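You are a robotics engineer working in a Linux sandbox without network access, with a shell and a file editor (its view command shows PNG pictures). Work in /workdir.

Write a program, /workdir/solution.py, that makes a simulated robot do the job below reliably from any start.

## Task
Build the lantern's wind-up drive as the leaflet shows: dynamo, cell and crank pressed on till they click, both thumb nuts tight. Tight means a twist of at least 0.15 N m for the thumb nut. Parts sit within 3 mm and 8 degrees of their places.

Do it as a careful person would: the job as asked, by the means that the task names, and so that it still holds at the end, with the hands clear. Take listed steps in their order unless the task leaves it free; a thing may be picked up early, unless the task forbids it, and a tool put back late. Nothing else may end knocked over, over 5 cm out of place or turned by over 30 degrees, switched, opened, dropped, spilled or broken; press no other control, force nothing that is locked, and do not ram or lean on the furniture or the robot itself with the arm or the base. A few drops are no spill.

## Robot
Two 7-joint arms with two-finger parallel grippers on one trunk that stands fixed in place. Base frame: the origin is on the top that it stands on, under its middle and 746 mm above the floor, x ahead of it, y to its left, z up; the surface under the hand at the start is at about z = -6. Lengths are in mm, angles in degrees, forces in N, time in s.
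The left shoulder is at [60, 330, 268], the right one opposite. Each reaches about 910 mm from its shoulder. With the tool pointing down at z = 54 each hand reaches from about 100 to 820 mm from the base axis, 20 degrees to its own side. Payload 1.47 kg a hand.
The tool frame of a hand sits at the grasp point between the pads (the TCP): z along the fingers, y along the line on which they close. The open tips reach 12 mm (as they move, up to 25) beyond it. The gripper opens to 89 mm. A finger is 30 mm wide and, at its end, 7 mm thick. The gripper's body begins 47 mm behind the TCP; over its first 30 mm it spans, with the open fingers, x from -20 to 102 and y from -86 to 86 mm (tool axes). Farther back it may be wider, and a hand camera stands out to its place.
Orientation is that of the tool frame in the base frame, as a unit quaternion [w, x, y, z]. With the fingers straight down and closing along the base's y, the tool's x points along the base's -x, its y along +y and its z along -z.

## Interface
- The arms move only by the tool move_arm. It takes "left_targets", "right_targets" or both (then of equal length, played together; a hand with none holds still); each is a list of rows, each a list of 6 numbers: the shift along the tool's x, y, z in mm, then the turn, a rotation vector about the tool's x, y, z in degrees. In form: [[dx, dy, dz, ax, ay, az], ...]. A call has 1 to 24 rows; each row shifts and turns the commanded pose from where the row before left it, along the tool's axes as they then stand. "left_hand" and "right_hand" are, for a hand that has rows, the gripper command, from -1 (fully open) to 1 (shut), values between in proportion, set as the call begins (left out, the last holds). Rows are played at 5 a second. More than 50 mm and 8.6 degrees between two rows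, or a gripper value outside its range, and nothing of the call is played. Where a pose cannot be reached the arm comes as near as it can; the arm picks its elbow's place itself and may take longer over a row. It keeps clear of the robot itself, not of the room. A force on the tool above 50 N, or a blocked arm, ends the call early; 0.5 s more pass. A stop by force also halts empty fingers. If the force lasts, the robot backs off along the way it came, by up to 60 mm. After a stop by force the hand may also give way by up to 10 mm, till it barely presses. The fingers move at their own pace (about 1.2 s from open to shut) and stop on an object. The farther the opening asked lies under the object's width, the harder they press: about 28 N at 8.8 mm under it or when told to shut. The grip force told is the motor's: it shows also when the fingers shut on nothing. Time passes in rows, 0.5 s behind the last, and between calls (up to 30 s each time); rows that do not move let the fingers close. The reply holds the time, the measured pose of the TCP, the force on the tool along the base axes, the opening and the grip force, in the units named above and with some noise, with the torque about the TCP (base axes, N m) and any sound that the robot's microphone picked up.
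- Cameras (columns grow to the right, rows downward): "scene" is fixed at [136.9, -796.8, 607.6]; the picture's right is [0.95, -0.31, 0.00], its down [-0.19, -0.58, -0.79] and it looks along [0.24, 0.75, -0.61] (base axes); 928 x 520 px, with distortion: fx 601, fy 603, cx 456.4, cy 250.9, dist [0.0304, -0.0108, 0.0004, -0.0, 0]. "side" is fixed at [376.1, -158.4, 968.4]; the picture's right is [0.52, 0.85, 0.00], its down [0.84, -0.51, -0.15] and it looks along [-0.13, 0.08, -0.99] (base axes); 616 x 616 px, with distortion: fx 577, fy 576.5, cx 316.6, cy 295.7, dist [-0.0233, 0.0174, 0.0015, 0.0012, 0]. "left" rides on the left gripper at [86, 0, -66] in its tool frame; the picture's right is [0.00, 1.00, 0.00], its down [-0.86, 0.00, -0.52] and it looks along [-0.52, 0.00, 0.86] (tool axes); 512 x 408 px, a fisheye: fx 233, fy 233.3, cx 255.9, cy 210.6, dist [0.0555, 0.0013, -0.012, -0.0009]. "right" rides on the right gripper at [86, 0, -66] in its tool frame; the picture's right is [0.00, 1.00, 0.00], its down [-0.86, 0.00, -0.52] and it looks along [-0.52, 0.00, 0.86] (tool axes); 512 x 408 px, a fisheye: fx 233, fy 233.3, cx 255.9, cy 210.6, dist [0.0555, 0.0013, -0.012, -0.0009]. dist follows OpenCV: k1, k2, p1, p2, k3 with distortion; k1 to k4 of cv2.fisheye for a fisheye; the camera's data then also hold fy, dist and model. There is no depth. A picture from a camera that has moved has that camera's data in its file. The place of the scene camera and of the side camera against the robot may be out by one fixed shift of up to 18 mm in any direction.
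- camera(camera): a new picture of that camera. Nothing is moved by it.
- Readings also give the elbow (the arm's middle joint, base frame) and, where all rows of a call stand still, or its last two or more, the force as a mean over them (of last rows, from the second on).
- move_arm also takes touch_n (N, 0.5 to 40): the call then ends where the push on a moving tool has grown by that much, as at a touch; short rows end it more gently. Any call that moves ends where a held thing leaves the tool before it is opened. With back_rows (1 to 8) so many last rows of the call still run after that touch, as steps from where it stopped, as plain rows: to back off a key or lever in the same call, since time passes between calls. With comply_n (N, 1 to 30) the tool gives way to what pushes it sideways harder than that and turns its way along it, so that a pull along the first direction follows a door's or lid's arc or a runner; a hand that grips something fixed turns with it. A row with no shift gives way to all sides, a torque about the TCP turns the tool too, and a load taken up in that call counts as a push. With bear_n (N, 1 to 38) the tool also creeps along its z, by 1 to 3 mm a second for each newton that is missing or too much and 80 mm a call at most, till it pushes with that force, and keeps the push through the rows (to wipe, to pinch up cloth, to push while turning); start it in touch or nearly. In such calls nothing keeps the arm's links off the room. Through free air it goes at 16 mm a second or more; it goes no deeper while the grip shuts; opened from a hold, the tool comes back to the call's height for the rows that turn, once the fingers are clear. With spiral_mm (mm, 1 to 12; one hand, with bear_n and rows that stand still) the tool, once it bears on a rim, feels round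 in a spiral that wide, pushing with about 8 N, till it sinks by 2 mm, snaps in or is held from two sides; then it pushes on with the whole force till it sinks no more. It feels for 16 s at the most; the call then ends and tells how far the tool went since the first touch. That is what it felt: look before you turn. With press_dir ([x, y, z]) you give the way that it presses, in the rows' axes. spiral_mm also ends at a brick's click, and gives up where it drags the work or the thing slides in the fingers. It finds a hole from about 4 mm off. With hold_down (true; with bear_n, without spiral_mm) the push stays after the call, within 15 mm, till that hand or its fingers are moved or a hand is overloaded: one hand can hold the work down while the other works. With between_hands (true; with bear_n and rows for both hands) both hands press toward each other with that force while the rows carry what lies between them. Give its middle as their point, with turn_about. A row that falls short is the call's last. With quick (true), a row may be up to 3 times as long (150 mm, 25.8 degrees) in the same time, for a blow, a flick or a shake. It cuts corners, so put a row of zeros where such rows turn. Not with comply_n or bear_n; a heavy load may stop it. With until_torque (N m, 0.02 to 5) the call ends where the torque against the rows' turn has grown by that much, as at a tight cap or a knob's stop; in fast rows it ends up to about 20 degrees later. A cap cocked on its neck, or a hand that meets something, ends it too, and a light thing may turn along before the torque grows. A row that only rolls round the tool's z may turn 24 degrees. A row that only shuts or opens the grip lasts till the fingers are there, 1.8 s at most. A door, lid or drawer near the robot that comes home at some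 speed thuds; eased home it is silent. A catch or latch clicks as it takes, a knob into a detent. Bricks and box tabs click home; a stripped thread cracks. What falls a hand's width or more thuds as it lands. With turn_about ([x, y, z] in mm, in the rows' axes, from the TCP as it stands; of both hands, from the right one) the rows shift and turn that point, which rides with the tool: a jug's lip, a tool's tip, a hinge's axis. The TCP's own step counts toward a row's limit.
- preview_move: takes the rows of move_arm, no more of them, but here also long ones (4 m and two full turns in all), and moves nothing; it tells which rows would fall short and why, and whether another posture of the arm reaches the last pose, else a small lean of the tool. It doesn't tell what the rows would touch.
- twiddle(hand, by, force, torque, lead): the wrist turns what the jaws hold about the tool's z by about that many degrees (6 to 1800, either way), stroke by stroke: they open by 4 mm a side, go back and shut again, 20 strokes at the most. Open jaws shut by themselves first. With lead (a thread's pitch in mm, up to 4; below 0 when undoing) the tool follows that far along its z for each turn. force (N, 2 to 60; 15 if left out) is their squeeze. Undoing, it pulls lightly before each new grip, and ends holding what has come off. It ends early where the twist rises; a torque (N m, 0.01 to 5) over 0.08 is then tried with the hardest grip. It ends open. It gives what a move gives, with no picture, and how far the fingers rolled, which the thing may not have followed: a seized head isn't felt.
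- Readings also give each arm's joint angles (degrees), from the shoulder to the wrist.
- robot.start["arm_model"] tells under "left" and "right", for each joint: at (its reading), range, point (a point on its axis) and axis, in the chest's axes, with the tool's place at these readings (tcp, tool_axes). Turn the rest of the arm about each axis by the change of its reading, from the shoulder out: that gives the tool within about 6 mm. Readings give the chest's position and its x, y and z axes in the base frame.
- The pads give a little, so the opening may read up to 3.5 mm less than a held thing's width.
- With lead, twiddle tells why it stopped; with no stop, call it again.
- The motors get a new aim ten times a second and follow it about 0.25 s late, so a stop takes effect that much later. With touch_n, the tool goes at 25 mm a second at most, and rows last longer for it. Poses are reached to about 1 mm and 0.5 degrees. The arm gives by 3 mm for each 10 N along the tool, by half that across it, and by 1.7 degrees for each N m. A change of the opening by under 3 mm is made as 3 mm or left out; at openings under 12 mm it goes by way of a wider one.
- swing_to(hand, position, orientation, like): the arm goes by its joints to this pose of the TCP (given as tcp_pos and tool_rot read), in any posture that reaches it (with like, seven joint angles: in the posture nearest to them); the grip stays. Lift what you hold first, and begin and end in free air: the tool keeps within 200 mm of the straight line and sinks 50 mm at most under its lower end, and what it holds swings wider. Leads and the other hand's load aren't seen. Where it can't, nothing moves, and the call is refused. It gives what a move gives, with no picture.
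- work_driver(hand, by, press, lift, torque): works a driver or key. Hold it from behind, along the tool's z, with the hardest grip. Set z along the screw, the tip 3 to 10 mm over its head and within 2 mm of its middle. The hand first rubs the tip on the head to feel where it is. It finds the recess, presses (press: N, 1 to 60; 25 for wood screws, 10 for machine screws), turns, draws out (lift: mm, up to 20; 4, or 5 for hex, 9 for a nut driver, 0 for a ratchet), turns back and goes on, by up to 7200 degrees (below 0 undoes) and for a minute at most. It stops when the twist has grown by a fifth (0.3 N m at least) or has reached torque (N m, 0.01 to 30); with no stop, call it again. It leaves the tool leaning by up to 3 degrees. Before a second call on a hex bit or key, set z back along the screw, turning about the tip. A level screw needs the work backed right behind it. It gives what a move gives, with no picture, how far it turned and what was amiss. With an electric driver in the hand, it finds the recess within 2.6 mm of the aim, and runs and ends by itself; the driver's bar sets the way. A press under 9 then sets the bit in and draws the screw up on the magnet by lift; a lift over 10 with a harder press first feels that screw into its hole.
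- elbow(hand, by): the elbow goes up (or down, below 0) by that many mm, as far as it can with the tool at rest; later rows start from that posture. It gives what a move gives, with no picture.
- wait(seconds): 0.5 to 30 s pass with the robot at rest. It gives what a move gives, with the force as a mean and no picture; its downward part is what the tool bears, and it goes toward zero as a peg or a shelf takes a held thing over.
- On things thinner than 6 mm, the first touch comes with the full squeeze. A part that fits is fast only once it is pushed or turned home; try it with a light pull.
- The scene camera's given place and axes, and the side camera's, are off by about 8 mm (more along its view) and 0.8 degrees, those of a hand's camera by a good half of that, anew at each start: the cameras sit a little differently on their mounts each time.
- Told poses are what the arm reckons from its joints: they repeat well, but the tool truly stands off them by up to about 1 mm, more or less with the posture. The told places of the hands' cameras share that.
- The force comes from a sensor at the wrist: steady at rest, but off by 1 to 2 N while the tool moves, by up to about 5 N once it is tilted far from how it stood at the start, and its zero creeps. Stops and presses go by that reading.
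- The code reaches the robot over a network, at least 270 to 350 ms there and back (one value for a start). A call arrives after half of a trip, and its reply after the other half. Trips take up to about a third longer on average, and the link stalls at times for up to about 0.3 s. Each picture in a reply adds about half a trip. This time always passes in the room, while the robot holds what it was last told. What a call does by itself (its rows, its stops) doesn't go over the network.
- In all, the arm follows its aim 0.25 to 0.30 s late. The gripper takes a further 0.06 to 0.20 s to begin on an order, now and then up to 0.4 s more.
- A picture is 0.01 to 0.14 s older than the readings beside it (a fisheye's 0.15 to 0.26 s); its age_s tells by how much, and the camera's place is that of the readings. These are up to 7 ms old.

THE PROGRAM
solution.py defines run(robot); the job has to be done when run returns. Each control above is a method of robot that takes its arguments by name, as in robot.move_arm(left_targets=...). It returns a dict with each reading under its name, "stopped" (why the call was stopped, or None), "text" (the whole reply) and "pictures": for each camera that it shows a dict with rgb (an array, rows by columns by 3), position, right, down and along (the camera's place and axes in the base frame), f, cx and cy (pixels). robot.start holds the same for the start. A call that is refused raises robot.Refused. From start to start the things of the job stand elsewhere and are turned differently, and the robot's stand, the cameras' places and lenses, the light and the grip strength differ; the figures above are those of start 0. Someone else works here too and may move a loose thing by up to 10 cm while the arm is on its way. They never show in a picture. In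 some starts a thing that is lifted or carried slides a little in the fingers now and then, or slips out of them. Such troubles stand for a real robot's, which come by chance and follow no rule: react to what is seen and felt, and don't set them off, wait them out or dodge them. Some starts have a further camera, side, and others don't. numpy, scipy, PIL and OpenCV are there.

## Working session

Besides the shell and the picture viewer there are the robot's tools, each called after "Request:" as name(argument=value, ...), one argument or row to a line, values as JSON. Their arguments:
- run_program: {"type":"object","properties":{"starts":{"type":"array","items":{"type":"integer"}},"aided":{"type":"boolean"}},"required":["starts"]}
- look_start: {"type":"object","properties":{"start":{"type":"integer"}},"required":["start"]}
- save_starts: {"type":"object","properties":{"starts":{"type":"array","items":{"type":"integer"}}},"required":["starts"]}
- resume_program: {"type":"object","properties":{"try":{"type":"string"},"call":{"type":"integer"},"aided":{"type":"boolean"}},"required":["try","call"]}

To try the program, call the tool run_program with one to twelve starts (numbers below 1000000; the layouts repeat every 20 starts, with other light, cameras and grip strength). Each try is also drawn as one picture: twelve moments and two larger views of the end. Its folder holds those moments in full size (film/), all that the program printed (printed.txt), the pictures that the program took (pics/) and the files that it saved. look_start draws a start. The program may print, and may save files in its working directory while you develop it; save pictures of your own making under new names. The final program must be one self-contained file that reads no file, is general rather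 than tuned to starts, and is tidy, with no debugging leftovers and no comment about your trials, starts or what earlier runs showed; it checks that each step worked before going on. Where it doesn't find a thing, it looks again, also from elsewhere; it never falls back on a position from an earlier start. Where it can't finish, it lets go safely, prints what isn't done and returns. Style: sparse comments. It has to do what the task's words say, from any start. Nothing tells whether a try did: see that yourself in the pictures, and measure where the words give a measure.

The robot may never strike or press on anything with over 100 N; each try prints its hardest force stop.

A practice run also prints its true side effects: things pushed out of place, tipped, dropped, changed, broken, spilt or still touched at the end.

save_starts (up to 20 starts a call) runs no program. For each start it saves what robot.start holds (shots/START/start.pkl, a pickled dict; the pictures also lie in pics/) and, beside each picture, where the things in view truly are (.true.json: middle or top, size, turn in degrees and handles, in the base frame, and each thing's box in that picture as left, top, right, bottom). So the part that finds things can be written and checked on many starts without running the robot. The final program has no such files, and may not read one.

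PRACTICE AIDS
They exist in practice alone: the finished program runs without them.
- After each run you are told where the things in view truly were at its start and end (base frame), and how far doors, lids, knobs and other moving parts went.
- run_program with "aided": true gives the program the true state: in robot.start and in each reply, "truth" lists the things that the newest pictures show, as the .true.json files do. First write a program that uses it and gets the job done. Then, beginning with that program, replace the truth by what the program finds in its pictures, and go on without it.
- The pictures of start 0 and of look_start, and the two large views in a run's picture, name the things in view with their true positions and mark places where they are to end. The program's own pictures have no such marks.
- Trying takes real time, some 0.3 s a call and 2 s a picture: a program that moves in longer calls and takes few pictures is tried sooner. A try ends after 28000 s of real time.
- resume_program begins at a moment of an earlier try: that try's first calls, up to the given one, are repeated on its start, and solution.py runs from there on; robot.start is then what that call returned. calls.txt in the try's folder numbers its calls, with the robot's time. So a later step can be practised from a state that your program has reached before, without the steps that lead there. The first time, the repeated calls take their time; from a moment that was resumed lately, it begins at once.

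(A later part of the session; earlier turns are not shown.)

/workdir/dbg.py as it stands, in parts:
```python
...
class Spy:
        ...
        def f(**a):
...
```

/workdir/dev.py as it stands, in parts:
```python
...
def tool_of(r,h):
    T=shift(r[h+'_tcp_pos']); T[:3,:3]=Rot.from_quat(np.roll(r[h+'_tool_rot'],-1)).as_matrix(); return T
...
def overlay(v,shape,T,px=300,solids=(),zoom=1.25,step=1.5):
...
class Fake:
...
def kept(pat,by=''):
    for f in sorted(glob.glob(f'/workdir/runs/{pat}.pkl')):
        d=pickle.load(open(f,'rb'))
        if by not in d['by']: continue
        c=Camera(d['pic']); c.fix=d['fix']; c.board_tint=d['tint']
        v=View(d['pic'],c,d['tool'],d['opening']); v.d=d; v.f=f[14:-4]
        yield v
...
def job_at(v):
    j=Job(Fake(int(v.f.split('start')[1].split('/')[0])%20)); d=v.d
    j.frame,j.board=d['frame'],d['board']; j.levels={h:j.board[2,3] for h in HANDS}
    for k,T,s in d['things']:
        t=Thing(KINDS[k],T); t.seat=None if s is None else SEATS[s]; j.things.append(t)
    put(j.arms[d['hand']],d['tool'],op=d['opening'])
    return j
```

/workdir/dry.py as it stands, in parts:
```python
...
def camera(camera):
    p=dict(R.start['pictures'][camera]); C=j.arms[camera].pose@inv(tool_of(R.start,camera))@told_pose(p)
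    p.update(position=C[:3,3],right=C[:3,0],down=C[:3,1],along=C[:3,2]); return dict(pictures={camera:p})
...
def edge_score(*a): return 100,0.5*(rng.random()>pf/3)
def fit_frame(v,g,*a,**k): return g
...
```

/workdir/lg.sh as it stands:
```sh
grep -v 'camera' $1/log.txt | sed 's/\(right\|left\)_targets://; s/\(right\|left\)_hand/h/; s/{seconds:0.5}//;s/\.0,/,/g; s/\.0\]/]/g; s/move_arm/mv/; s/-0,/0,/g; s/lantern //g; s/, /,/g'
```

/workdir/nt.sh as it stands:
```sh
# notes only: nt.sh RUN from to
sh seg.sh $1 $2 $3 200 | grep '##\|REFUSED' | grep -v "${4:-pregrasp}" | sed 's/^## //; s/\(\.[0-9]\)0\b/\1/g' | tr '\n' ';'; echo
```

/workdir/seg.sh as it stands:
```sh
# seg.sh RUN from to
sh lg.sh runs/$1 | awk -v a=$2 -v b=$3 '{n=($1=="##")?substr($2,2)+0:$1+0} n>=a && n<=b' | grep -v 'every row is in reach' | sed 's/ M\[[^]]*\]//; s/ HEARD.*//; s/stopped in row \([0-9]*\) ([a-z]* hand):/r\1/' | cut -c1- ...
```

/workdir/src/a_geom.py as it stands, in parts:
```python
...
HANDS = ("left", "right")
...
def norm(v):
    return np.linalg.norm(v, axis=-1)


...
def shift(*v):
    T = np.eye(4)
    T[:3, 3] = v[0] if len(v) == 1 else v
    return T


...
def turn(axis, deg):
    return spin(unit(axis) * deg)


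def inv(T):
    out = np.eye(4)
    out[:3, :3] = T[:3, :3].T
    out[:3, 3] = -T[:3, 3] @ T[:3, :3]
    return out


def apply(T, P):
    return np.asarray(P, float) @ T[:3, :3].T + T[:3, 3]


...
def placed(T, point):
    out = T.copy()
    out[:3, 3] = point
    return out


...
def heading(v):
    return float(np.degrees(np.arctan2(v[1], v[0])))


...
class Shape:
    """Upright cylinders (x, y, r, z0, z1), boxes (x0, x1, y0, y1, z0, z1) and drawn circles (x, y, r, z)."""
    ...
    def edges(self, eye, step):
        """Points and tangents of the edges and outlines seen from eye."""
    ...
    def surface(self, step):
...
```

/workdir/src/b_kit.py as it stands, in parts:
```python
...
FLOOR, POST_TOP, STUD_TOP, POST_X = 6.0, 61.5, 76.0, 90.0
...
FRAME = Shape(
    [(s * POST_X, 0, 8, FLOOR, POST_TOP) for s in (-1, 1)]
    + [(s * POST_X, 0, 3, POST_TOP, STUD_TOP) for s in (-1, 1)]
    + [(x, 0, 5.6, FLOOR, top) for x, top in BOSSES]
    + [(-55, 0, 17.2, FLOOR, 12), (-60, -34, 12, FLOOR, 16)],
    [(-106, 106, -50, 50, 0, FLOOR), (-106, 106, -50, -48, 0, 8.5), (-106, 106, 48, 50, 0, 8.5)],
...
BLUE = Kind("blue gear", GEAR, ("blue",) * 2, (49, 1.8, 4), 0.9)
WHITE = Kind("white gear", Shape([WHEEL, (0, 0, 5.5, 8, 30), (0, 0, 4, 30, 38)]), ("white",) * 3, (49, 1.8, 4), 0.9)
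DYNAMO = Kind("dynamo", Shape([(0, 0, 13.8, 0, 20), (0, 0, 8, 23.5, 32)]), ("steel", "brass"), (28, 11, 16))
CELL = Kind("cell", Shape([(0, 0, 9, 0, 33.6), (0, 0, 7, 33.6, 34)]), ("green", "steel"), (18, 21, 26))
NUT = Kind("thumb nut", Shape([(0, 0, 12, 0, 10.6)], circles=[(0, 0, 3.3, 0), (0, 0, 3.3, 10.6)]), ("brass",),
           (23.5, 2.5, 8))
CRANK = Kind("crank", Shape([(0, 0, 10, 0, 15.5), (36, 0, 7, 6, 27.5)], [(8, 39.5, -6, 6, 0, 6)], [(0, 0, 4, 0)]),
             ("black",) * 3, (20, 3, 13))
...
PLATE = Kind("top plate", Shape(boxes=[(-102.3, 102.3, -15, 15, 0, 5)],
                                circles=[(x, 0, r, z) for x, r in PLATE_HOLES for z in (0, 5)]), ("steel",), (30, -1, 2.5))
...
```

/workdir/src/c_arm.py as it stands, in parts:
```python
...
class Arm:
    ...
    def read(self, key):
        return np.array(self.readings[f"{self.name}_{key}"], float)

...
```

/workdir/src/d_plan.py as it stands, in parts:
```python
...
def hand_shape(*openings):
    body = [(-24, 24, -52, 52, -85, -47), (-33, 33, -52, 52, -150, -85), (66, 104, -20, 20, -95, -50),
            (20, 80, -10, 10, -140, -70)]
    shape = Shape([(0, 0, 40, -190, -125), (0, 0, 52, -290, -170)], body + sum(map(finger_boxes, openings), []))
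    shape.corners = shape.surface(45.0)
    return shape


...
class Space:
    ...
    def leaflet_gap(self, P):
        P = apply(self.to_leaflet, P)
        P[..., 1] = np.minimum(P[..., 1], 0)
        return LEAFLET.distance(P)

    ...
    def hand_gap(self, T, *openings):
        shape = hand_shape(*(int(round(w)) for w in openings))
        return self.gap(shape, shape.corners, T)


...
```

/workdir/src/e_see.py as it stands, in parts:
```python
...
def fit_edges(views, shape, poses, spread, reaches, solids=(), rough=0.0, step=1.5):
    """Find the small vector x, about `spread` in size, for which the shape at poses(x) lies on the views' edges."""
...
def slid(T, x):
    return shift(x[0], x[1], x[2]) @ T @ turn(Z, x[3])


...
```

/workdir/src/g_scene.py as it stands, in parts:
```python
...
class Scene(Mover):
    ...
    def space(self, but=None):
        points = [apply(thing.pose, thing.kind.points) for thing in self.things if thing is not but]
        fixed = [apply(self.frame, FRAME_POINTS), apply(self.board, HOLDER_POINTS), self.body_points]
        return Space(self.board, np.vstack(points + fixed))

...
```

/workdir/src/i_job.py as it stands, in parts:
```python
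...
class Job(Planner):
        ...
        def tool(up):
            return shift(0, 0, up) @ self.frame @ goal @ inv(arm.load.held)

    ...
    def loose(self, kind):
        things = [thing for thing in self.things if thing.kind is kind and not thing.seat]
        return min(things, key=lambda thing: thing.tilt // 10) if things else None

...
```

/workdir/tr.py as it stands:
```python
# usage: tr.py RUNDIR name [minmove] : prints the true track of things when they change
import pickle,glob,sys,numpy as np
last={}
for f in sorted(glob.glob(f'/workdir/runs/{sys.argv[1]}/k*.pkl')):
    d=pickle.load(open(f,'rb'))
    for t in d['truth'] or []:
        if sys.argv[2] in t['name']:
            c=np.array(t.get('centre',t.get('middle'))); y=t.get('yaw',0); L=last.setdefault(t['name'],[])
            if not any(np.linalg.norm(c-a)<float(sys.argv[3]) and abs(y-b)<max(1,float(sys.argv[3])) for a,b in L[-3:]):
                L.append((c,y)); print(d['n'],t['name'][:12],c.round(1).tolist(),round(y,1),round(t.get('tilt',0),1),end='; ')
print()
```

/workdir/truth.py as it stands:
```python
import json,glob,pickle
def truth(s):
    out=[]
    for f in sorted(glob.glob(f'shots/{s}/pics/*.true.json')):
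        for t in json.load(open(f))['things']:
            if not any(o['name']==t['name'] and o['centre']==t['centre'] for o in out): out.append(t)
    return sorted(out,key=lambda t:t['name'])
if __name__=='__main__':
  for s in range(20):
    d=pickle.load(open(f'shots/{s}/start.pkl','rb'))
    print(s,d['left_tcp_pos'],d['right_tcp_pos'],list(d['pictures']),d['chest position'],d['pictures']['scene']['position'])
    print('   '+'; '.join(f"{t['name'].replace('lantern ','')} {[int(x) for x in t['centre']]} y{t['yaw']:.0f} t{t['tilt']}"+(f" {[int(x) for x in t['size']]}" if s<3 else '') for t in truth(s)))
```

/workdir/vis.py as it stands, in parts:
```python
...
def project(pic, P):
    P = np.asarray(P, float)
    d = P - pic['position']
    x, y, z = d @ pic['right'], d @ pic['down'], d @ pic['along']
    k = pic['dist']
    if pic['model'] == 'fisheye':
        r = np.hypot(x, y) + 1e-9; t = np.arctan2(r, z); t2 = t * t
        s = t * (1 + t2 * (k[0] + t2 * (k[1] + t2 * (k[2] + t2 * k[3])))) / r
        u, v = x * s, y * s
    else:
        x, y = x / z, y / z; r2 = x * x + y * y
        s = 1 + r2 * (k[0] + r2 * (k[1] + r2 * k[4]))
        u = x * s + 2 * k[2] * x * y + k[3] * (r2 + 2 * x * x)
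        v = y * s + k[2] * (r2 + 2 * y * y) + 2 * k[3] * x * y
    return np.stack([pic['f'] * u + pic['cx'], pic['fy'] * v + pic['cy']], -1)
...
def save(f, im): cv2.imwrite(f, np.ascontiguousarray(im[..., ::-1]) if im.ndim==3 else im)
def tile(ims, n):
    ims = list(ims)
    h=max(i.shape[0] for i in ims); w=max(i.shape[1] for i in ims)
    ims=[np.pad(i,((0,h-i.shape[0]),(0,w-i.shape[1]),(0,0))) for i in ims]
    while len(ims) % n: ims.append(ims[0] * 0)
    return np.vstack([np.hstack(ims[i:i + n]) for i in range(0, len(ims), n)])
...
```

View /tmp/a.png

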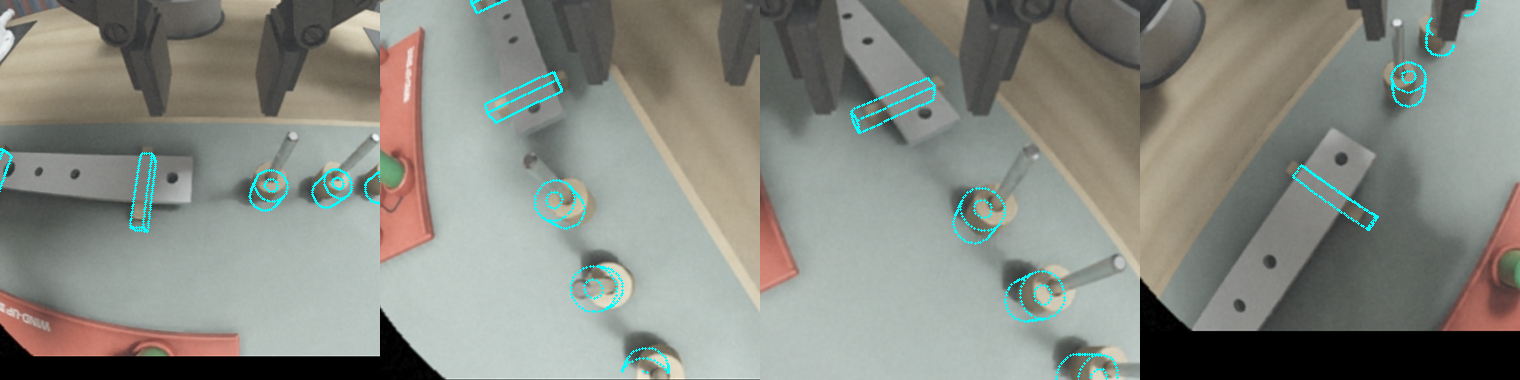

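```bash
cd /workdir && sh nt.sh 011_start5 364 700 'frame\|TROUBLE' | sed 's/white gear //g' | cut -c1-1500; python3 tr.py 011_start5 white 1; cat > /tmp/s.py <<'E'
exec(open('dev.py').read())
ims=[]
for v in list(kept(f'011_start5/k0[34]*')):
    if v.d['n']<365 or v.d['n']>395: continue
    ims.append(overlay(v,Shape([(0,0,30,-20,20)]),shift(389,-204,34),215,zoom=1.4,step=300))
save('/tmp/a.png',tile(ims,7))
E
python3 - < /tmp/s.py
```

```text
@380 identify 0.25 False;@389 identify 0.33 [[394.92,-205.96,8.34],161.07];@404 inspect 0.36 [389.83,-208.12,8.74] 166.43 [-5.09,-2.15,1.55] -8.26;@423 identify 0.25 False;@432 identify 0.25 False;@441 identify 0.25 False;@450 identify 0.25 False;@460 identify 0.25 False;@473 identify 0.25 False;@484 identify 0.35 [[621.61,53.74,27.26],123.06];@494 inspect 0.41 [613.5,46.73,21.03] 120.25 [-8.11,-7.01,-6.23] -1.63;@510 identify 0.37 [[608.45,49.81,25.82],115.4];@523 inspect 0.37 [598.48,52.68,29.3] 105.17 [-9.97,2.88,2.33] 0.28;@542 identify 0.37 [[608.64,49.34,25.19],121.27];@552 inspect 0.34 [607.17,48.12,17.23] 113.42 [-1.47,-1.22,-7.96] -4.5;@566 identify 0.37 [[607.18,50.59,25.44],118.47];@580 inspect 0.35 [610.74,50.47,27.26] 118.18 [3.56,-0.12,0.67] 2.63;@596 identify 0.39 [[607.43,50.76,25.46],117.14];@606 inspect 0.37 [606.21,47.57,16.26] 120.4 [-1.22,-3.18,-9.21] -4.46;@624 identify 0.36 [[606.71,49.81,22.52],117.97];@638 inspect 0.32 [610.84,50.49,27.44] 121.33 [4.13,0.68,3.76] 4.03;@654 identify 0.35 [[605.32,49.38,21.76],118.04];@663 inspect 0.43 [607.96,49.5,22.47] 119.34 [2.65,0.12,0.71] -0.54;@684 inspect 0.29 [609.8,46.69,12.97] 117.89 [1.84,-2.81,-10.65] -4.48;
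5 white gear [420.0, -278.0, 26.0] 13.0 0; 362 white gear [421.0, -278.0, 26.0] 13.0 0; 371 white gear [389.0, -204.0, 34.0] -17.0 6; 
```

View /tmp/a.png

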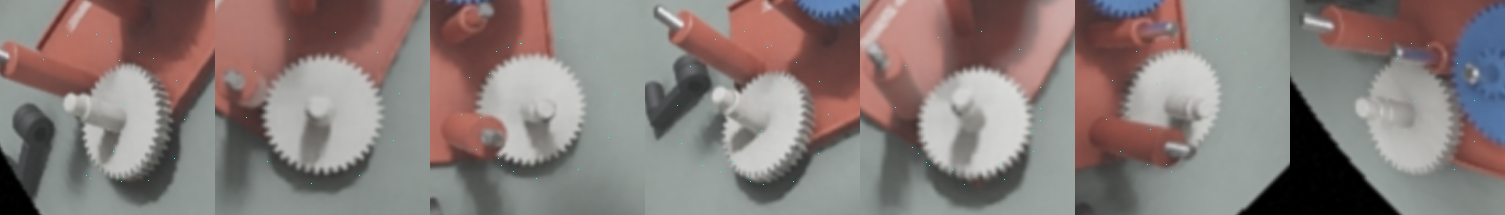

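```bash
cd /workdir && for s in 0 1 2 13 14; do echo == $s; a=$(grep -m1 'seated top plate' runs/011_start$s/log.txt | cut -d' ' -f2 | tr -d @); sh nt.sh 011_start$s $a 2000 'plan\|pregrasp\|identify\|inspect\|crank\|no thumb' | sed 's/thumb nut //g; s/\(entry\|push {[^}]*}\) \(\[[^]]*\]\) \[[^]]*\]/\1 \2/g; s/frame [0-9]* /f /g; s/seated \[[0-9]*,/s /g; s/\(\.[0-9]\)[0-9]/\1/g' | cut -c1-1000; done; sh seg.sh 011_start3 435 446 330 | grep -v '##'
```

```text
== 0
@439 f 0.5 [-0.0,0.1] 0.1;@439 seated top plate [324,0.7] [-0.0,0.0,2.0] -0.6;@461 f 0.4 [0.3,-0.8] 0.0;@465 entry [0.1,-0.2,6.7];@469 f 0.6 [1.1,-0.0] 0.0;@469 s 0.6] [-0.0,0.0,6.8] 75.0;@477 f 0.5 [-1.0,-0.4] 0.4;@477 s 0.6] [-0.0,0.0,-0.7] 75.0;@487 twists 0.0 [0.0,0.1,0.1,0.2,0.2];@490 f 0.5 [0.0,0.3] -0.0;@490 s 0.6] [-0.0,0.0,-0.2] 75.0;@587 TROUBLE the slipped out;@594 f 0.4 [0.0,0.3] 0.0;
== 1
@425 f 0.5 [0.7,-0.0] -0.0;@425 seated top plate [318,0.6] [-0.0,0.2,0.8] 0.4;@448 TROUBLE the slipped out;@455 f 0.3 [-0.0,0.3] -0.0;@478 f 0.5 [-0.1,-0.3] -0.4;@482 entry [-0.1,0.2,6.0];@486 f 0.4 [0.6,0.1] -0.0;@486 s 0.6] [-0.0,0.0,4.2] 105.0;@493 f 0.4 [0.4,0.2] -0.5;@493 s 0.5] [-0.0,0.0,-0.4] 105.0;@506 twists 0.0 [0.0,-0.0,-0.0,-0.0,-0.0,-0.0,-0.0,0.0];@509 f 0.5 [-0.5,-0.0] 0.1;@509 s 0.7] [-0.0,0.0,-0.7] 105.0;@509 TROUBLE a is not tight;@516 f 0.5 [0.2,-0.6] 0.0;@523 f 0.5 [0.2,-0.4] 0.1;@523 s 0.5] [-0.0,0.0,-0.2] 105.0;@535 twists 0.0 [0.0,0.1,0.1,0.1,0.1,0.3,0.2];@538 f 0.5 [0.8,-2.5] -1.5;@538 s 0.5] [-0.0,0.0,-0.4] 105.0;@605 f 0.8 [-1.1,-0.1] -0.3;@609 entry [-0.5,0.0,9.8];@611 push {} [-0.7,0.2,9.8];@613 push {'spiral_mm': 2} [8.1,-10.3,5.4];@617 f 0.1 [-0.5,-2.5] 0.4;@617 TROUBLE the frame has moved;@624 f 0.3 [0.7,-0.2] -0.4;@633 f 0.4 [-0.5,-0.2] -0.4;@633 s 0.4] [-0.0,-0.0,3.8] 120.0;@642 twists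 0.0 [0.0,0.1,0.2,0.2];@646 f 0.5 [-0.3,-3.5] 0.2;@646 s 0.5] [-0.0,-0
== 2
@489 f 0.5 [0.0,-0.3] 0.0;@489 seated top plate [322,0.7] [-0.0,0.0,1.1] 0.4;@510 f 0.4 [-1.3,-0.1] 0.0;@514 entry [0.6,-0.5,5.9];@518 f 0.5 [0.8,1.0] 0.4;@518 s 0.6] [0.0,0.0,4.9] 105.0;@526 f 0.5 [0.2,-0.1] 0.2;@526 s 0.6] [0.0,0.0,-0.4] 105.0;@537 twists 0.0 [0.0,0.1,0.1,0.2,0.2,0.2];@540 f 0.4 [-0.1,-0.1] -0.2;@540 s 0.5] [0.0,0.0,-0.7] 105.0;@586 f 0.4 [-0.5,-0.9] 0.6;@590 entry [-0.4,0.6,10.0];@592 push {} [0.1,0.1,10.1];@594 push {'spiral_mm': 2} [6.0,-12.6,5.4];@598 f 0.1 [-0.8,-0.2] 0.0;@598 TROUBLE the frame has moved;@604 f 0.3 [0.3,-0.8] -0.0;@611 f 0.3 [0.4,-1.7] -0.4;@611 s 0.1] [0.0,-0.0,4.3] 120.0;@611 TROUBLE the does not sit in its place;@617 f 0.5 [0.0,-0.6] 0.0;@638 f 0.4 [-0.3,-0.4] 0.4;@642 entry [-0.3,0.1,6.5];@646 f 0.4 [-0.3,1.4] 0.1;@646 s 0.1] [0.0,-0.0,6.8] 105.0;@653 f 0.6 [1.1,0.2] 0.4;@653 s 0.2] [0.0,-0.0,0.2] 105.0;@663 twists 0.0 [0.0,0.1,0.1,0.2,0.2];@666 f 0.7 [0.3,0.6] 0.2;@666 s 0.2] [0.0,-0.0,0.8] 105.0;@736 f 0.5 [-0.0,0.5] -0.0;@740 entry [-0.3,
== 13
@602 f 0.6 [-0.7,-0.2] 0.0;@602 seated top plate [314,0.6] [0.0,0.1,1.2] 0.1;@623 f 0.6 [0.9,0.4] 0.2;@627 entry [-0.4,-0.2,8.1];@629 push {} [-0.4,-0.0,8.1];@631 push {'spiral_mm': 2} [-0.6,-0.0,6.6];@635 f 0.2 [0.5,-0.8] -0.2;@635 s 0.3] [-0.0,0.0,9.2] 60.0;@643 f 0.2 [-0.1,-0.3] 0.4;@643 s 0.3] [-0.0,0.0,5.3] 60.0;@653 twists 0.0 [0.0,0.1,0.1,0.2,0.2];@657 f 0.2 [-1.8,-1.5] -0.5;@657 s 0.1] [-0.0,0.0,6.6] 60.0;@657 TROUBLE the does not sit in its place;@666 f 0.3 [0.0,-0.3] 0.0;@682 f 0.2 [-0.2,-0.7] -0.1;@682 s 0.6] [1.2,0.7,0.8] 83.9;@692 twists 0.0 [0.0,0.1,0.1,0.2,0.2];@695 f 0.2 [0.8,-1.3] -0.7;@695 s 0.6] [1.2,0.7,1.9] 83.9;@721 f 0.2 [-1.7,-0.5] -0.2;@725 entry [-0.0,0.0,9.4];@727 push {} [-0.0,0.9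,8.2];@729 push {'spiral_mm': 2} [3.4,4.5,2.1];@733 f 0.2 [-1.9,-0.9] 0.4;@733 s 0.2] [-0.0,0.0,2.2] 45.0;@739 f 0.2 [-0.1,-0.7] -0.6;@739 s 0.0] [-0.0,0.0,-0.1] 45.0;@739 TROUBLE the does not sit in its place;@749 f 0.4 [0.1,-0.9] 0.0;@759 TROUBLE the is not where it was;@765 f 0.4
== 14
@905 f 0.4 [-0.1,0.0] 0.0;@905 seated top plate [315,0.7] [0.0,0.0,2.0] 0.3;@928 f 0.3 [0.3,1.4] -0.1;@932 entry [-0.1,-0.6,6.1];@936 f 0.4 [-0.3,-0.4] 0.0;@936 s 0.5] [-0.0,0.0,4.7] 135.0;@944 f 0.5 [0.1,-0.5] 0.1;@944 s 0.5] [-0.0,-0.0,0.3] 135.0;@953 twists -0.0 [0.0,0.1,0.2,0.2];@956 f 0.4 [0.5,0.4] -0.1;@956 s 0.4] [-0.0,-0.0,0.4] 135.0;@1010 f 0.4 [-1.2,0.2] -1.4;@1014 entry [-0.0,0.3,6.4];@1018 f 0.3 [0.3,-0.2] -0.5;@1018 s 0.5] [-0.0,0.0,3.2] 105.0;@1025 f 0.4 [-0.3,0.4] 0.2;@1025 s 0.3] [-0.0,0.0,2.3] 105.0;@1038 twists 0.0 [0.0,0.0,0.0,0.0,0.0,0.0,0.0,0.0];@1041 f 0.5 [-1.5,0.4] 0.1;@1041 s 0.2] [0.0,-0.0,2.3] 105.0;@1041 TROUBLE a is not tight;@1048 f 0.2 [1.1,0.4] 0.0;@1055 f 0.6 [2.3,-2.9] 1.7;@1055 s 0.2] [0.0,-0.0,2.5] 105.0;@1065 twists 0.0 [0.0,0.0,0.1,0.2,0.2];@1068 f 0.4 [-0.0,0.2] -0.6;@1068 s 0.6] [-0.0,-0.0,0.7] 105.0;@1118 f 0.4 [1.0,-0.9] 1.2;@1122 entry [0.2,0.7,8.1];@1124 push {} [0.6,0.2,8.1];@1126 push {'spiral_mm': 2} [0.3,-2.9,2.4];@1127 down [1.0,-2.4,2.6
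435 r mv {touch_n:3.5,[0.2,1.1,5.8,-0.4,0,-0.1]} t789.7 p[366.9,2.1,105.8] F[0,-0.3,-0.2] o23.5 g27.7 r6 TOUCH
436 r twiddle {by:300,force:15,torque:0.06,lead:1.0} t809.0 p[367.6,2.8,104.7] F[0.1,0,-0.5] o35.6 g0.2 fingers rolled: 300.0 | strokes: 3
437 r mv {[0,0,0,0,0,0],h:0.27} t810.6 p[367.6,2.8,104.6] F[-0.1,-0.3,-0.3] o32.7 g0.1 
438 r mv {[-0.1,-0.4,-33.5,0,0,0]} t812.2 p[367.4,1.8,138.6] F[0.1,0,-0.3] o32.7 g0.0 
441 r mv {[-0.2,0.5,27.9,-0.7,0.2,-0]} t814.5 p[367,3,110.7] F[0.2,-0.2,-0.7] o32.7 g0.0 
442 r mv {touch_n:4,[0.4,0.2,8.4,-0.1,0.1,-0.1]} t816.4 p[368,1.7,102.2] F[0.2,0,-0.6] o32.7 g0.0 
443 r twiddle {by:900,force:15,torque:0.06,lead:1.0} t880.7 p[370.5,1.9,99.7] F[0.4,0.2,-0.7] o35.6 g0.1 fingers rolled: 900.0 | strokes: 7
444 r twiddle {by:900,force:15,torque:0.06,lead:1.0} t950.1 p[370.5,1.7,97] F[0.1,-0.4,-0.4] o35.6 g0.1 fingers rolled: 900.0 | strokes: 7
445 r mv {[0.4,0.6,-35,0,0,0]} t951.6 p[370.3,2.1,132.2] F[0.2,0.1,-0.5] o35.6 g0.0 
```

```bash
cd /workdir && cat > /tmp/s.py <<'E'
exec(open('dev.py').read())
ims=[]
FP=Shape(FRAME.cyls,np.vstack([FRAME.boxes,PLATE.shape.boxes+[[0],[0],[POST_TOP]]]),np.vstack([FRAME.circles,PLATE.shape.circles+[0,0,0,POST_TOP]]))
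for s,n in ((1,605),(2,586),(3,538),(13,721),(13,623),(1,478)):
    v=next(kept(f'011_start{s}/k{n:04d}')); j=job_at(v); k,held=v.d['load']
    solids=[(t.kind.shape,t.pose) for t in j.things if t.seat]+[(NUT.shape,v.tool@held)]
    F=fit_frame(v,j.frame,solids,lift=0.01)
    s2=[x for x in solids if x[0] is not PLATE.shape]
    x=fit_edges([v],FP,lambda x:[slid(j.frame,x)],[10,10,0.01,5],(6,4,2.5,1.5,1.5),s2,step=2.5); G=slid(j.frame,x)
    seat=apply(inv(F),v.tool[:3,3])[0]; p=[np.sign(seat)*90,0,70]
    tr=[t for t in v.d['truth'] if 'frame' in t['name'] or 'plate' in t['name']]
    print(s,n,apply(F,p)-apply(j.frame,p),apply(G,p)-apply(F,p),edge_score(v,FP,F,s2),edge_score(v,FP,G,s2),F[:3,3],G[:2,3],heading(G[:,0]),[(t['centre'],t['yaw']) for t in tr])
    ims.append(overlay(v,FP,F,480,s2,zoom=0.75))
save('/tmp/a.png',tile(ims,3))
E
python3 - < /tmp/s.py | sed 's/np.float64//g; s/\(\.[0-9][0-9]\)[0-9]*/\1/g'
```

```text
1 605 [-0.69  1.16 -0.  ] [0.01 0.01 0.  ] (777, (0.55)) (777, (0.54)) [317.79 -44.02   5.94] [317.8 -44. ] -88.68 [([317.0, -46.0, 71.0], -90.0), ([317.0, -45.0, 45.0], -89.0)]
2 586 [ 0.12  0.56 -0.  ] [-2.32 -0.29  0.  ] (1457, (0.40)) (1484, (0.60)) [323.31  18.8    6.74] [322.09  18.43] -95.10 [([323.0, 17.0, 71.0], -95.0), ([323.0, 18.0, 45.0], -96.0)]
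3 538 [ 0.88 -0.19 -0.  ] [0.09 0.06 0.  ] (1385, (0.30)) (1359, (0.33)) [366.3  -88.17   4.54] [365.16 -88.05] -92.10 [([365.0, -88.0, 69.0], -94.0), ([366.0, -89.0, 43.0], -94.0)]
13 721 [-1.08  1.7  -0.  ] [-0.37 -1.84 -0.  ] (1203, (0.22)) (1209, (0.21)) [347.65 112.03   2.95] [347.13 110.17] -84.92 [([343.0, 110.0, 67.0], -88.0), ([343.0, 111.0, 41.0], -89.0)]
13 623 [ 0.11 -0.95  0.  ] [ 0.35 -0.03  0.  ] (1120, (0.61)) (1115, (0.63)) [357.14 109.35   3.25] [357.24 109.29] -83.22 [([357.0, 111.0, 67.0], -83.0), ([357.0, 110.0, 41.0], -83.0)]
1 478 [0.34 0.2  0.  ] [-0.1  -0.09  0.  ] (892, (0.50)) (885, (0.51)) [319.88 -43.74   5.95] [320.15 -43.8 ] -85.94 [([320.0, -44.0, 71.0], -86.0), ([320.0, -44.0, 45.0], -87.0)]
```

View /tmp/a.png

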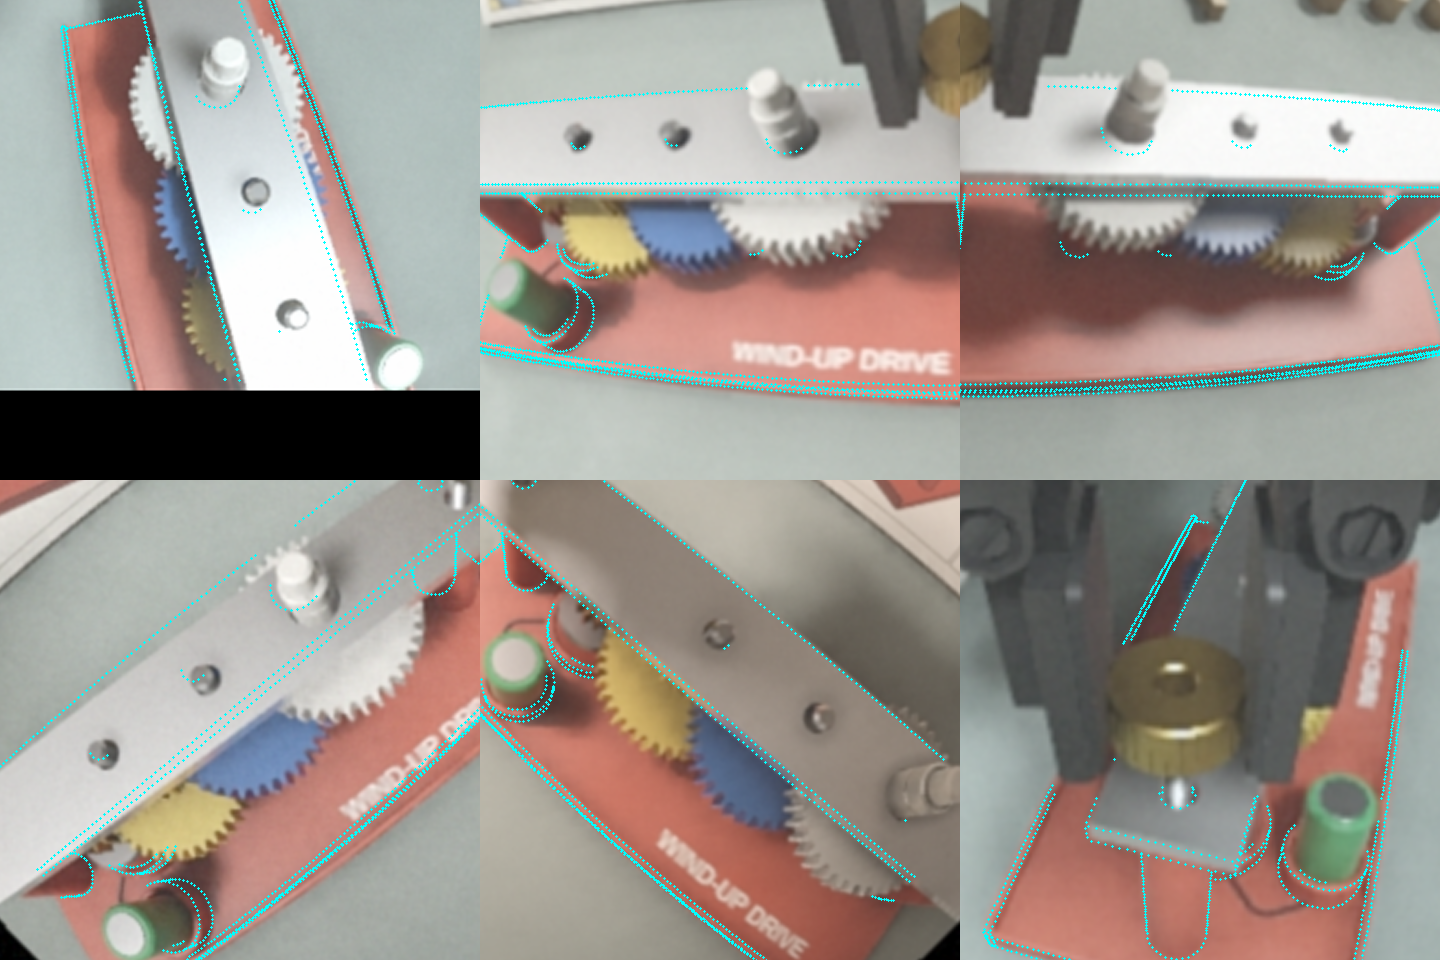

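```bash
cd /workdir && sh nt.sh 011_start14 140 480 'pregrasp\|frame\|entry\|push\|down\|press\|seated' | sed 's/\(\.[0-9]\)[0-9]/\1/g; s/\(inspect [^;]*\] [0-9.]*\) \[[^;]*/\1/g; s/@[0-9]* noway [a-z]* [0-9.]*;/x/g; s/dynamo/dy/g; s/TROUBLE no free way for the/NFW/g; s/TROUBLE something is in the way/INWAY/g' | cut -c1-2600; n=$(grep -m1 'TROUBLE no free' runs/011_start14/log.txt | cut -d' ' -f2 | tr -d @); sh seg.sh 011_start14 $((n-3)) $((n+4)) 250;  for n in $(grep 'TROUBLE something' runs/011_start14/log.txt | cut -d' ' -f2 | tr -d @); do sh seg.sh 011_start14 $n $n 260 | head -1; done; n=$(grep -m1 'TROUBLE something' runs/011_start1/log.txt | cut -d' ' -f2 | tr -d @); sh seg.sh 011_start1 $((n-2)) $n; python3 tr.py 011_start2 white 2; python3 tr.py 011_start14 cell 2
```

```text
@144 inspect dy 0.4 [83.1,182.2,9.7] 85.6;@148 plan dy left False [0.9,3.8,1.3] lean 45.0 32.6 left 12.3;@152 NFW left arm;@179 inspect dy 0.5 [83.5,182.8,9.3] 86.7;@185 plan dy left False [1.0,6.8,1.3] lean 45.0 32.6 left 12.3;@189 NFW left arm;@216 inspect dy 0.5 [83.1,182.3,9.4] 85.5;@222 plan dy left False [1.0,9.6,1.2] lean 45.0 32.6 left 12.3;@226 NFW left arm;@253 inspect dy 0.4 [84.6,182.7,9.5] 88.8;@260 plan dy left False [0.9,12.9,1.5] lean 45.0 32.6 left 12.3;@264 NFW left arm;@291 inspect dy 0.5 [83.7,181.5,9.5] 86.8;@297 plan dy left False [0.9,15.4,1.2] lean 45.0 32.6 left 12.3;@301 NFW left arm;@328 inspect dy 0.5 [83.3,180.9,9.5] 85.7;@334 plan dy left False [0.9,18.3,1.2] lean 45.0 32.6 left 12.3;@338 NFW left arm;@364 inspect dy 0.5 [83.1,181.9,9.5] 88.3;@368 plan dy left False [0.8,2.3,1.4] lean 33.0 33.0 left 90.0;@393 inspect dy 0.5 [307.5,-180.9,18.6] 86.8;@397 plan dy right False [0.5,0.4,0.3] lean 33.0 32.2 left 24.7;@418 inspect dy 0.4 [315.6,-189.1,20.7] 2.9;@422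 plan dy right True [0.0,0.0,1.8] lean 0.0 0.0 left 0.0;@465 inspect cell 0.6 [447.5,260.9,5.1] 90.9;@470 plan cell left False [0.7,0.0,1.1] lean 0.0 0.0 left 90.0;
149 l mv {touch_n:5,[-5,-0.6,7.4,0,0.1,0]} t334.8 p[76.6,182.9,55.8] F[0.1,-0.3,1.7] o42.0 g0.1 
150 l mv {touch_n:5,[-21.1,0.6,20.7,0.2,0.1,-0]} t336.9 p[76.2,181.9,25.9] F[0,-0.5,1.8] o42.0 g0.1 
151 l mv {[0,0,0,0,0,0],h:1.0} t338.6 p[76.1,181.9,26] F[-0.1,-0.2,2.2] o28.3 g28.4 
## @152 TROUBLE no free way for the left arm
153 l wait  t364.9 p[76.2,181.9,26] F[0.2,-0.3,2.4] o27.9 g27.5 
155 l mv {[119.8,0,-120.1,0,0,0]} t369.1 p[76.9,182.4,196.1] F[0.1,0,1.5] o27.9 g28.0 
156 l elbow {by:200} t370.5 p[76.4,182.2,196.2] F[-0.2,-0.2,1.5] o27.9 g27.7 q[122,-50,14,166,-22,94,135] left hand out of reach,approached as far as the arm can: row 1
501 r mv {touch_n:5,[-10.6,-0.5,16.7,0.1,0.2,0.1]} t1327.8 p[360.1,-188.8,45.1] F[0.9,0.4,0.1] o32.4 g0.0 r4 TOUCH
523 r mv {touch_n:5,[-11.3,0.7,16.3,-0.1,0.1,-0.3]} t1372.8 p[359.8,-189.4,46] F[0.7,0.6,0.1] o32.0 g0.2 r4 TOUCH
546 r mv {touch_n:5,[-11.5,0,16.7,0,0.1,-0.2]} t1419.1 p[360.7,-188.9,47.3] F[0.9,0.4,0] o32.4 g0.0 r4 TOUCH
568 r mv {touch_n:5,[-11.2,0.5,16.2,-0.3,0,0.1]} t1464.5 p[360.2,-188.9,45.6] F[1.3,0.4,-0.1] o31.6 g0.1 r4 TOUCH
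## @659 plan crank right False [1.72,1.43,0.27] lean 1.86 4.10 left 90.00
## @659 pregrasp crank 152 0.46 [0.87,-0.46,-0.00]
660 r mv {touch_n:5,[0.4,0.7,7.7,-0.1,0.1,0.4]} t1587.0 p[303,-190.6,56] F[-0.1,1.1,0] o29.6 g0.1 
661 r mv {touch_n:5,[-0.6,-0.3,23,-0.2,0,-0.2]} t1589.0 p[302.7,-191.8,38.9] F[-1.1,-0.3,1.2] o29.6 g0.0 r5 TOUCH
## @661 TROUBLE something is in the way at the crank
8 white gear [291.0, -182.0, 26.0] 165.0 0; 209 white gear [347.0, -205.0, 26.0] 166.0 0; 452 white gear [319.0, -21.0, 107.0] 145.0 0; 460 white gear [319.0, -23.0, 76.0] 144.0 0; 598 white gear [309.0, -29.0, 76.0] 142.0 0; 638 white gear [310.0, -29.0, 86.0] 143.0 4; 653 white gear [311.0, -29.0, 76.0] 144.0 0; 750 white gear [304.0, -35.0, 76.0] 147.0 2; 
7 storage cell [447.0, 261.0, 6.0] 21.0 90; 474 storage cell [447.0, 261.0, 6.0] 112.0 90; 488 storage cell [352.0, -182.0, 15.0] 53.0 90; 601 storage cell [349.0, -186.0, 15.0] 54.0 90; 626 storage cell [346.0, -201.0, 15.0] -7.0 90; 642 storage cell [345.0, -201.0, 14.0] -1.0 90; 652 storage cell [348.0, -191.0, 23.0] 76.0 0; 671 storage cell [262.0, 60.0, 48.0] 129.0 0; 679 storage cell [264.0, 60.0, 30.0] 130.0 0; 1041 storage cell [265.0, 62.0, 29.0] 129.0 0; 1055 storage cell [266.0, 59.0, 29.0] 131.0 0; 
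```

```bash
cd /workdir && sh nt.sh 011_start14 480 660 'frame\|entry\|push\|down\|press\|seated\|TROUBLE' | sed 's/\(\.[0-9]\)[0-9]/\1/g; s/\(inspect [^;]*\] [0-9.]*\) \[[^;]*/\1/g; s/@[0-9]* noway [a-z]* [0-9.]*;/x/g; s/cell //g' | cut -c1-1300; sh nt.sh 011_start2 611 634 | cut -c1-500; cat > /tmp/s.py <<'E'
exec(open('dev.py').read())
ims=[]
for s,n in ((14,499),(1,659)):
    v=next(kept(f'011_start{s}/k{n:04d}')); j=job_at(v); t=j.loose(CELL if s==14 else CRANK)
    ims+=[v.img.astype(np.uint8)[::-1,::-1],overlay(v,t.kind.shape,t.pose,300,zoom=2.5)]
    T=placed(v.tool,[360.1,-188.8,45.1] if s==14 else [302.7,-191.8,38.9]); sp=j.space(t)
    print(T[:3,:3].T,sp.hand_gap(T,v.opening),j.space().hand_gap(T,v.opening),sp.leaflet_gap(apply(T,[[86,0,-66.]])), apply(inv(j.frame),apply(T,[86,0,-66.])))
save('/tmp/a.png',np.hstack([np.vstack(ims[::2]),np.vstack([np.pad(i,((0,108),(0,0),(0,0))) for i in ims[1::2]])]))
E
python3 - < /tmp/s.py
```

```text
@494 inspect 0.7 [351.5,-181.3,14.1] 85.9;@499 plan right False [1.4,2.6,0.2] lean 33.0 40.2 left 16.7;@499 pregrasp 100 0.5 [-0.5,-0.9,0.0];@517 inspect 0.8 [351.4,-181.4,14.1] 88.4;@521 plan right False [1.4,5.6,0.2] lean 33.0 40.2 left 16.7;@521 pregrasp 100 0.5 [-0.5,-1.1,0.0];@540 inspect 0.8 [351.2,-181.8,14.0] 88.8;@544 plan right False [1.4,8.6,0.2] lean 33.0 40.2 left 16.7;@544 pregrasp 100 0.5 [-0.3,-0.6,-0.0];@562 inspect 0.8 [351.2,-181.8,13.8] 88.3;@566 plan right False [1.4,11.6,0.2] lean 33.0 40.2 left 16.7;@566 pregrasp 100 0.5 [-0.2,-0.7,0.0];@584 inspect 0.8 [351.2,-181.9,13.8] 87.9;@588 plan right False [0.8,0.1,0.1] lean 0.0 0.0 left 90.0;@588 pregrasp 96 0.5 [-0.3,-0.1,0.0];@607 inspect 0.9 [349.2,-185.3,14.4] 88.1;@612 plan right False [1.4,2.1,1.5] lean 0.0 64.8 left 25.1;@612 pregrasp 148 0.5 [0.1,-0.3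,-0.0];@633 inspect 0.7 [344.8,-199.0,19.0] 104.6;@638 plan right False [0.8,0.4,1.1] lean 33.0 63.2 left 8.3;@638 pregrasp 148 0.2 [0.2,-0.1,-0.0];@659 inspect 0.7 [348.0,-192.2,21.6] 1.5;
@611 frame 761 0.31 [0.45,-1.7] -0.46;@611 seated thumb nut [102,0.11] [0.0,-0.0,4.35] 120.0;@611 TROUBLE the thumb nut does not sit in its place;@617 frame 1105 0.55 [0.08,-0.69] 0.0;@626 inspect thumb nut 0.91 [301.91,-75.82,84.04] 2.95 [-5.68,-0.8,0.95] 71.19;@630 plan thumb nut right True [0.0,0.0,1.84] lean 0.0 0.0 left 0.0;Traceback (most recent call last):
  File "<stdin>", line 7, in <module>
AttributeError: 'View' object has no attribute 'opening'
```

View /tmp/a.png

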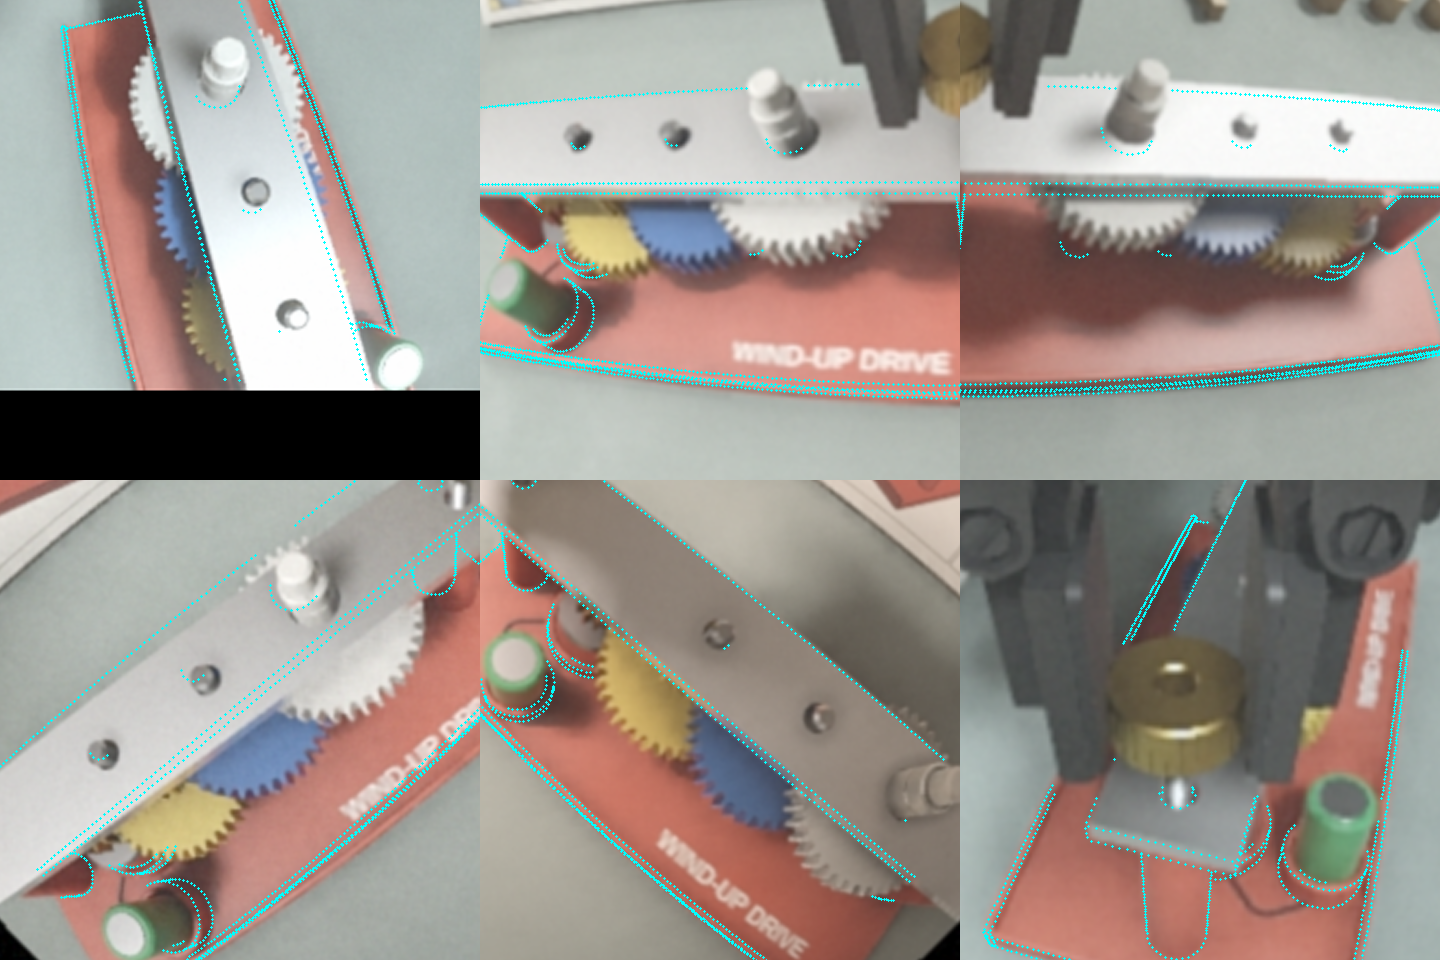

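```bash
cd /workdir && sed -i "s/v\.opening/v.d['opening']/g" /tmp/s.py && python3 - < /tmp/s.py | sed 's/np.float64//g; s/\(\.[0-9][0-9]\)[0-9]*/\1/g'
```

```text
[[-0.67  0.51  0.54]
 [ 0.6   0.8  -0.  ]
 [-0.44  0.32 -0.84]] ((8.68), (10.40)) ((6.37), (10.40)) [140.19] [156.59  60.23 141.55]
[[ 0.59  0.81 -0.  ]
 [ 0.81 -0.59  0.03]
 [ 0.02 -0.02 -1.  ]] ((4.12), (7.49)) ((3.38), (7.49)) [139.42] [65.42 46.13 98.75]
```

```bash
cd /workdir && cat > /tmp/s.py <<'E'
exec(open('dev.py').read())
import vis
v=next(kept(f'011_start14/k0499')); j=job_at(v); t=j.loose(CELL); sp=j.space(t)
T=placed(v.tool,[360.1,-188.8,45.1]); H=hand_shape(32); P=H.surface(10); g=sp.leaflet_gap(apply(T,P))
for z0 in (-290,-190,-150,-85,-47): 
    m=(P[:,2]>=z0); i=g[m].argmin(); print(z0,P[m][i],g[m][i].round(1),apply(inv(j.board),apply(T,P[m][i])))
ims=[]
for n in (0,3,9):
  st=Fake(n).start; pic=st['pictures']['scene']
  for h in HANDS:
    T=tool_of(st,h); c=apply(T,[20,0,-90]); uv=vis.project(pic,c)
    if not (30<uv[0]<900 and 20<uv[1]<500): continue
    H=hand_shape(89); P,_=H.edges(apply(inv(T),pic['position']),4); q=vis.project(pic,apply(T,P))
    k=450/(320*pic['f']/norm(c-pic['position'])); A=np.array([[k,0,200-k*uv[0]],[0,k,225-k*uv[1]]]); im=cv2.warpAffine(pic['rgb'],A,(400,450),flags=cv2.INTER_CUBIC)
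    im=(255*(im/255)**0.6).astype(np.uint8)
    for p in q@A[:,:2].T+A[:,2]: cv2.circle(im,tuple(np.round(p).astype(int)),1,(255,0,255),-1)
    ims.append(im)
print(len(ims)); save('/tmp/a.png',tile(ims[:4],4))
E
python3 - < /tmp/s.py
```

```text
-290 [-33.  52. -85.] 12.7 [165.65 181.24  92.43]
-190 [-33.  52. -85.] 12.7 [165.65 181.24  92.43]
-150 [-33.  52. -85.] 12.7 [165.65 181.24  92.43]
-85 [-33.  52. -85.] 12.7 [165.65 181.24  92.43]
-47 [-24.  52. -47.] 17.3 [151.6  156.74  65.46]
3
```

View /tmp/a.png

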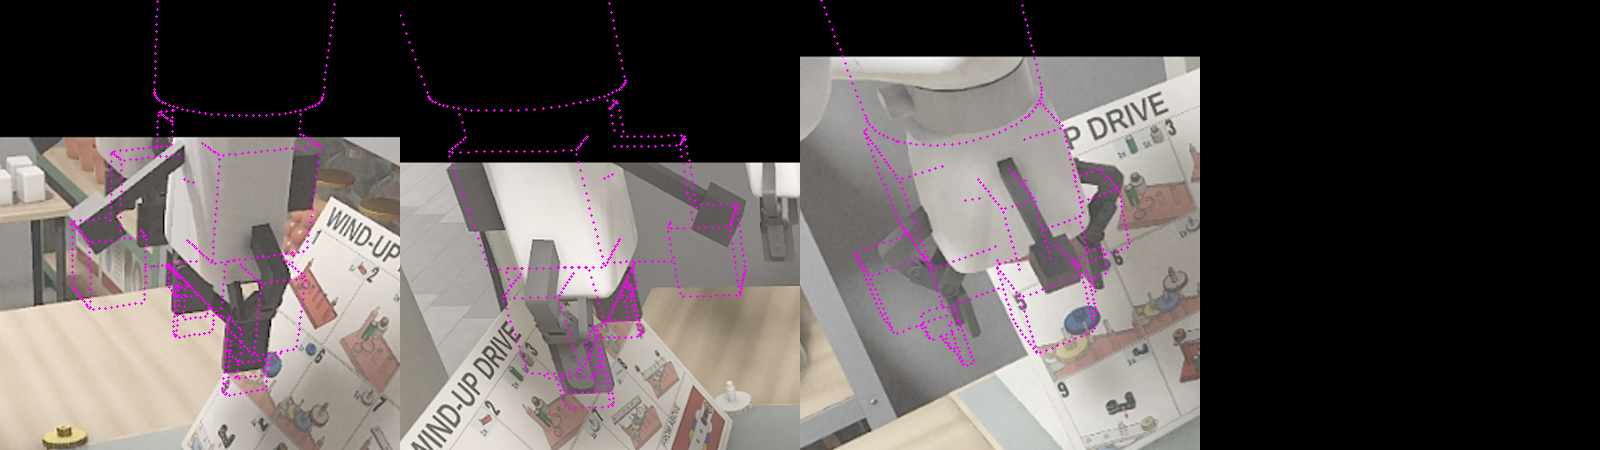

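```bash
cd /workdir && cat > /tmp/s.py <<'E'
exec(open('dev.py').read())
import vis
from truth import truth
ims=[]
for n,cam in ((0,'side'),(0,'scene'),(3,'scene')):
    st=Fake(n).start; pic=st['pictures'][cam]; f=[t for t in truth(n) if 'frame' in t['name']][0]
    B=shift(*f['centre'][:2],f['foot_top_z'][0])@turn(Z,f['yaw']); im=pic['rgb'].copy()
    for lean,col in ((35,(255,0,255)),(28,(0,255,255)),(20,(255,255,0))):
        P=apply(B,[(x,132+z*np.tan(np.radians(lean)),z) for x in (-210,210) for z in range(0,266,10)]+[(x,132+265*np.tan(np.radians(lean)),265) for x in range(-210,210,10)])
        for p in vis.project(pic,P): cv2.circle(im,tuple(np.round(p).astype(int)),1,col,-1)
    c=vis.project(pic,apply(B,[0,200,130])).astype(int); x0,y0=max(c[0]-210,0),max(c[1]-190,0); ims.append(im[y0:y0+380,x0:x0+420])
save('/tmp/a.png',tile(ims,3))
E
python3 - < /tmp/s.py
```

```text
(no output)
```

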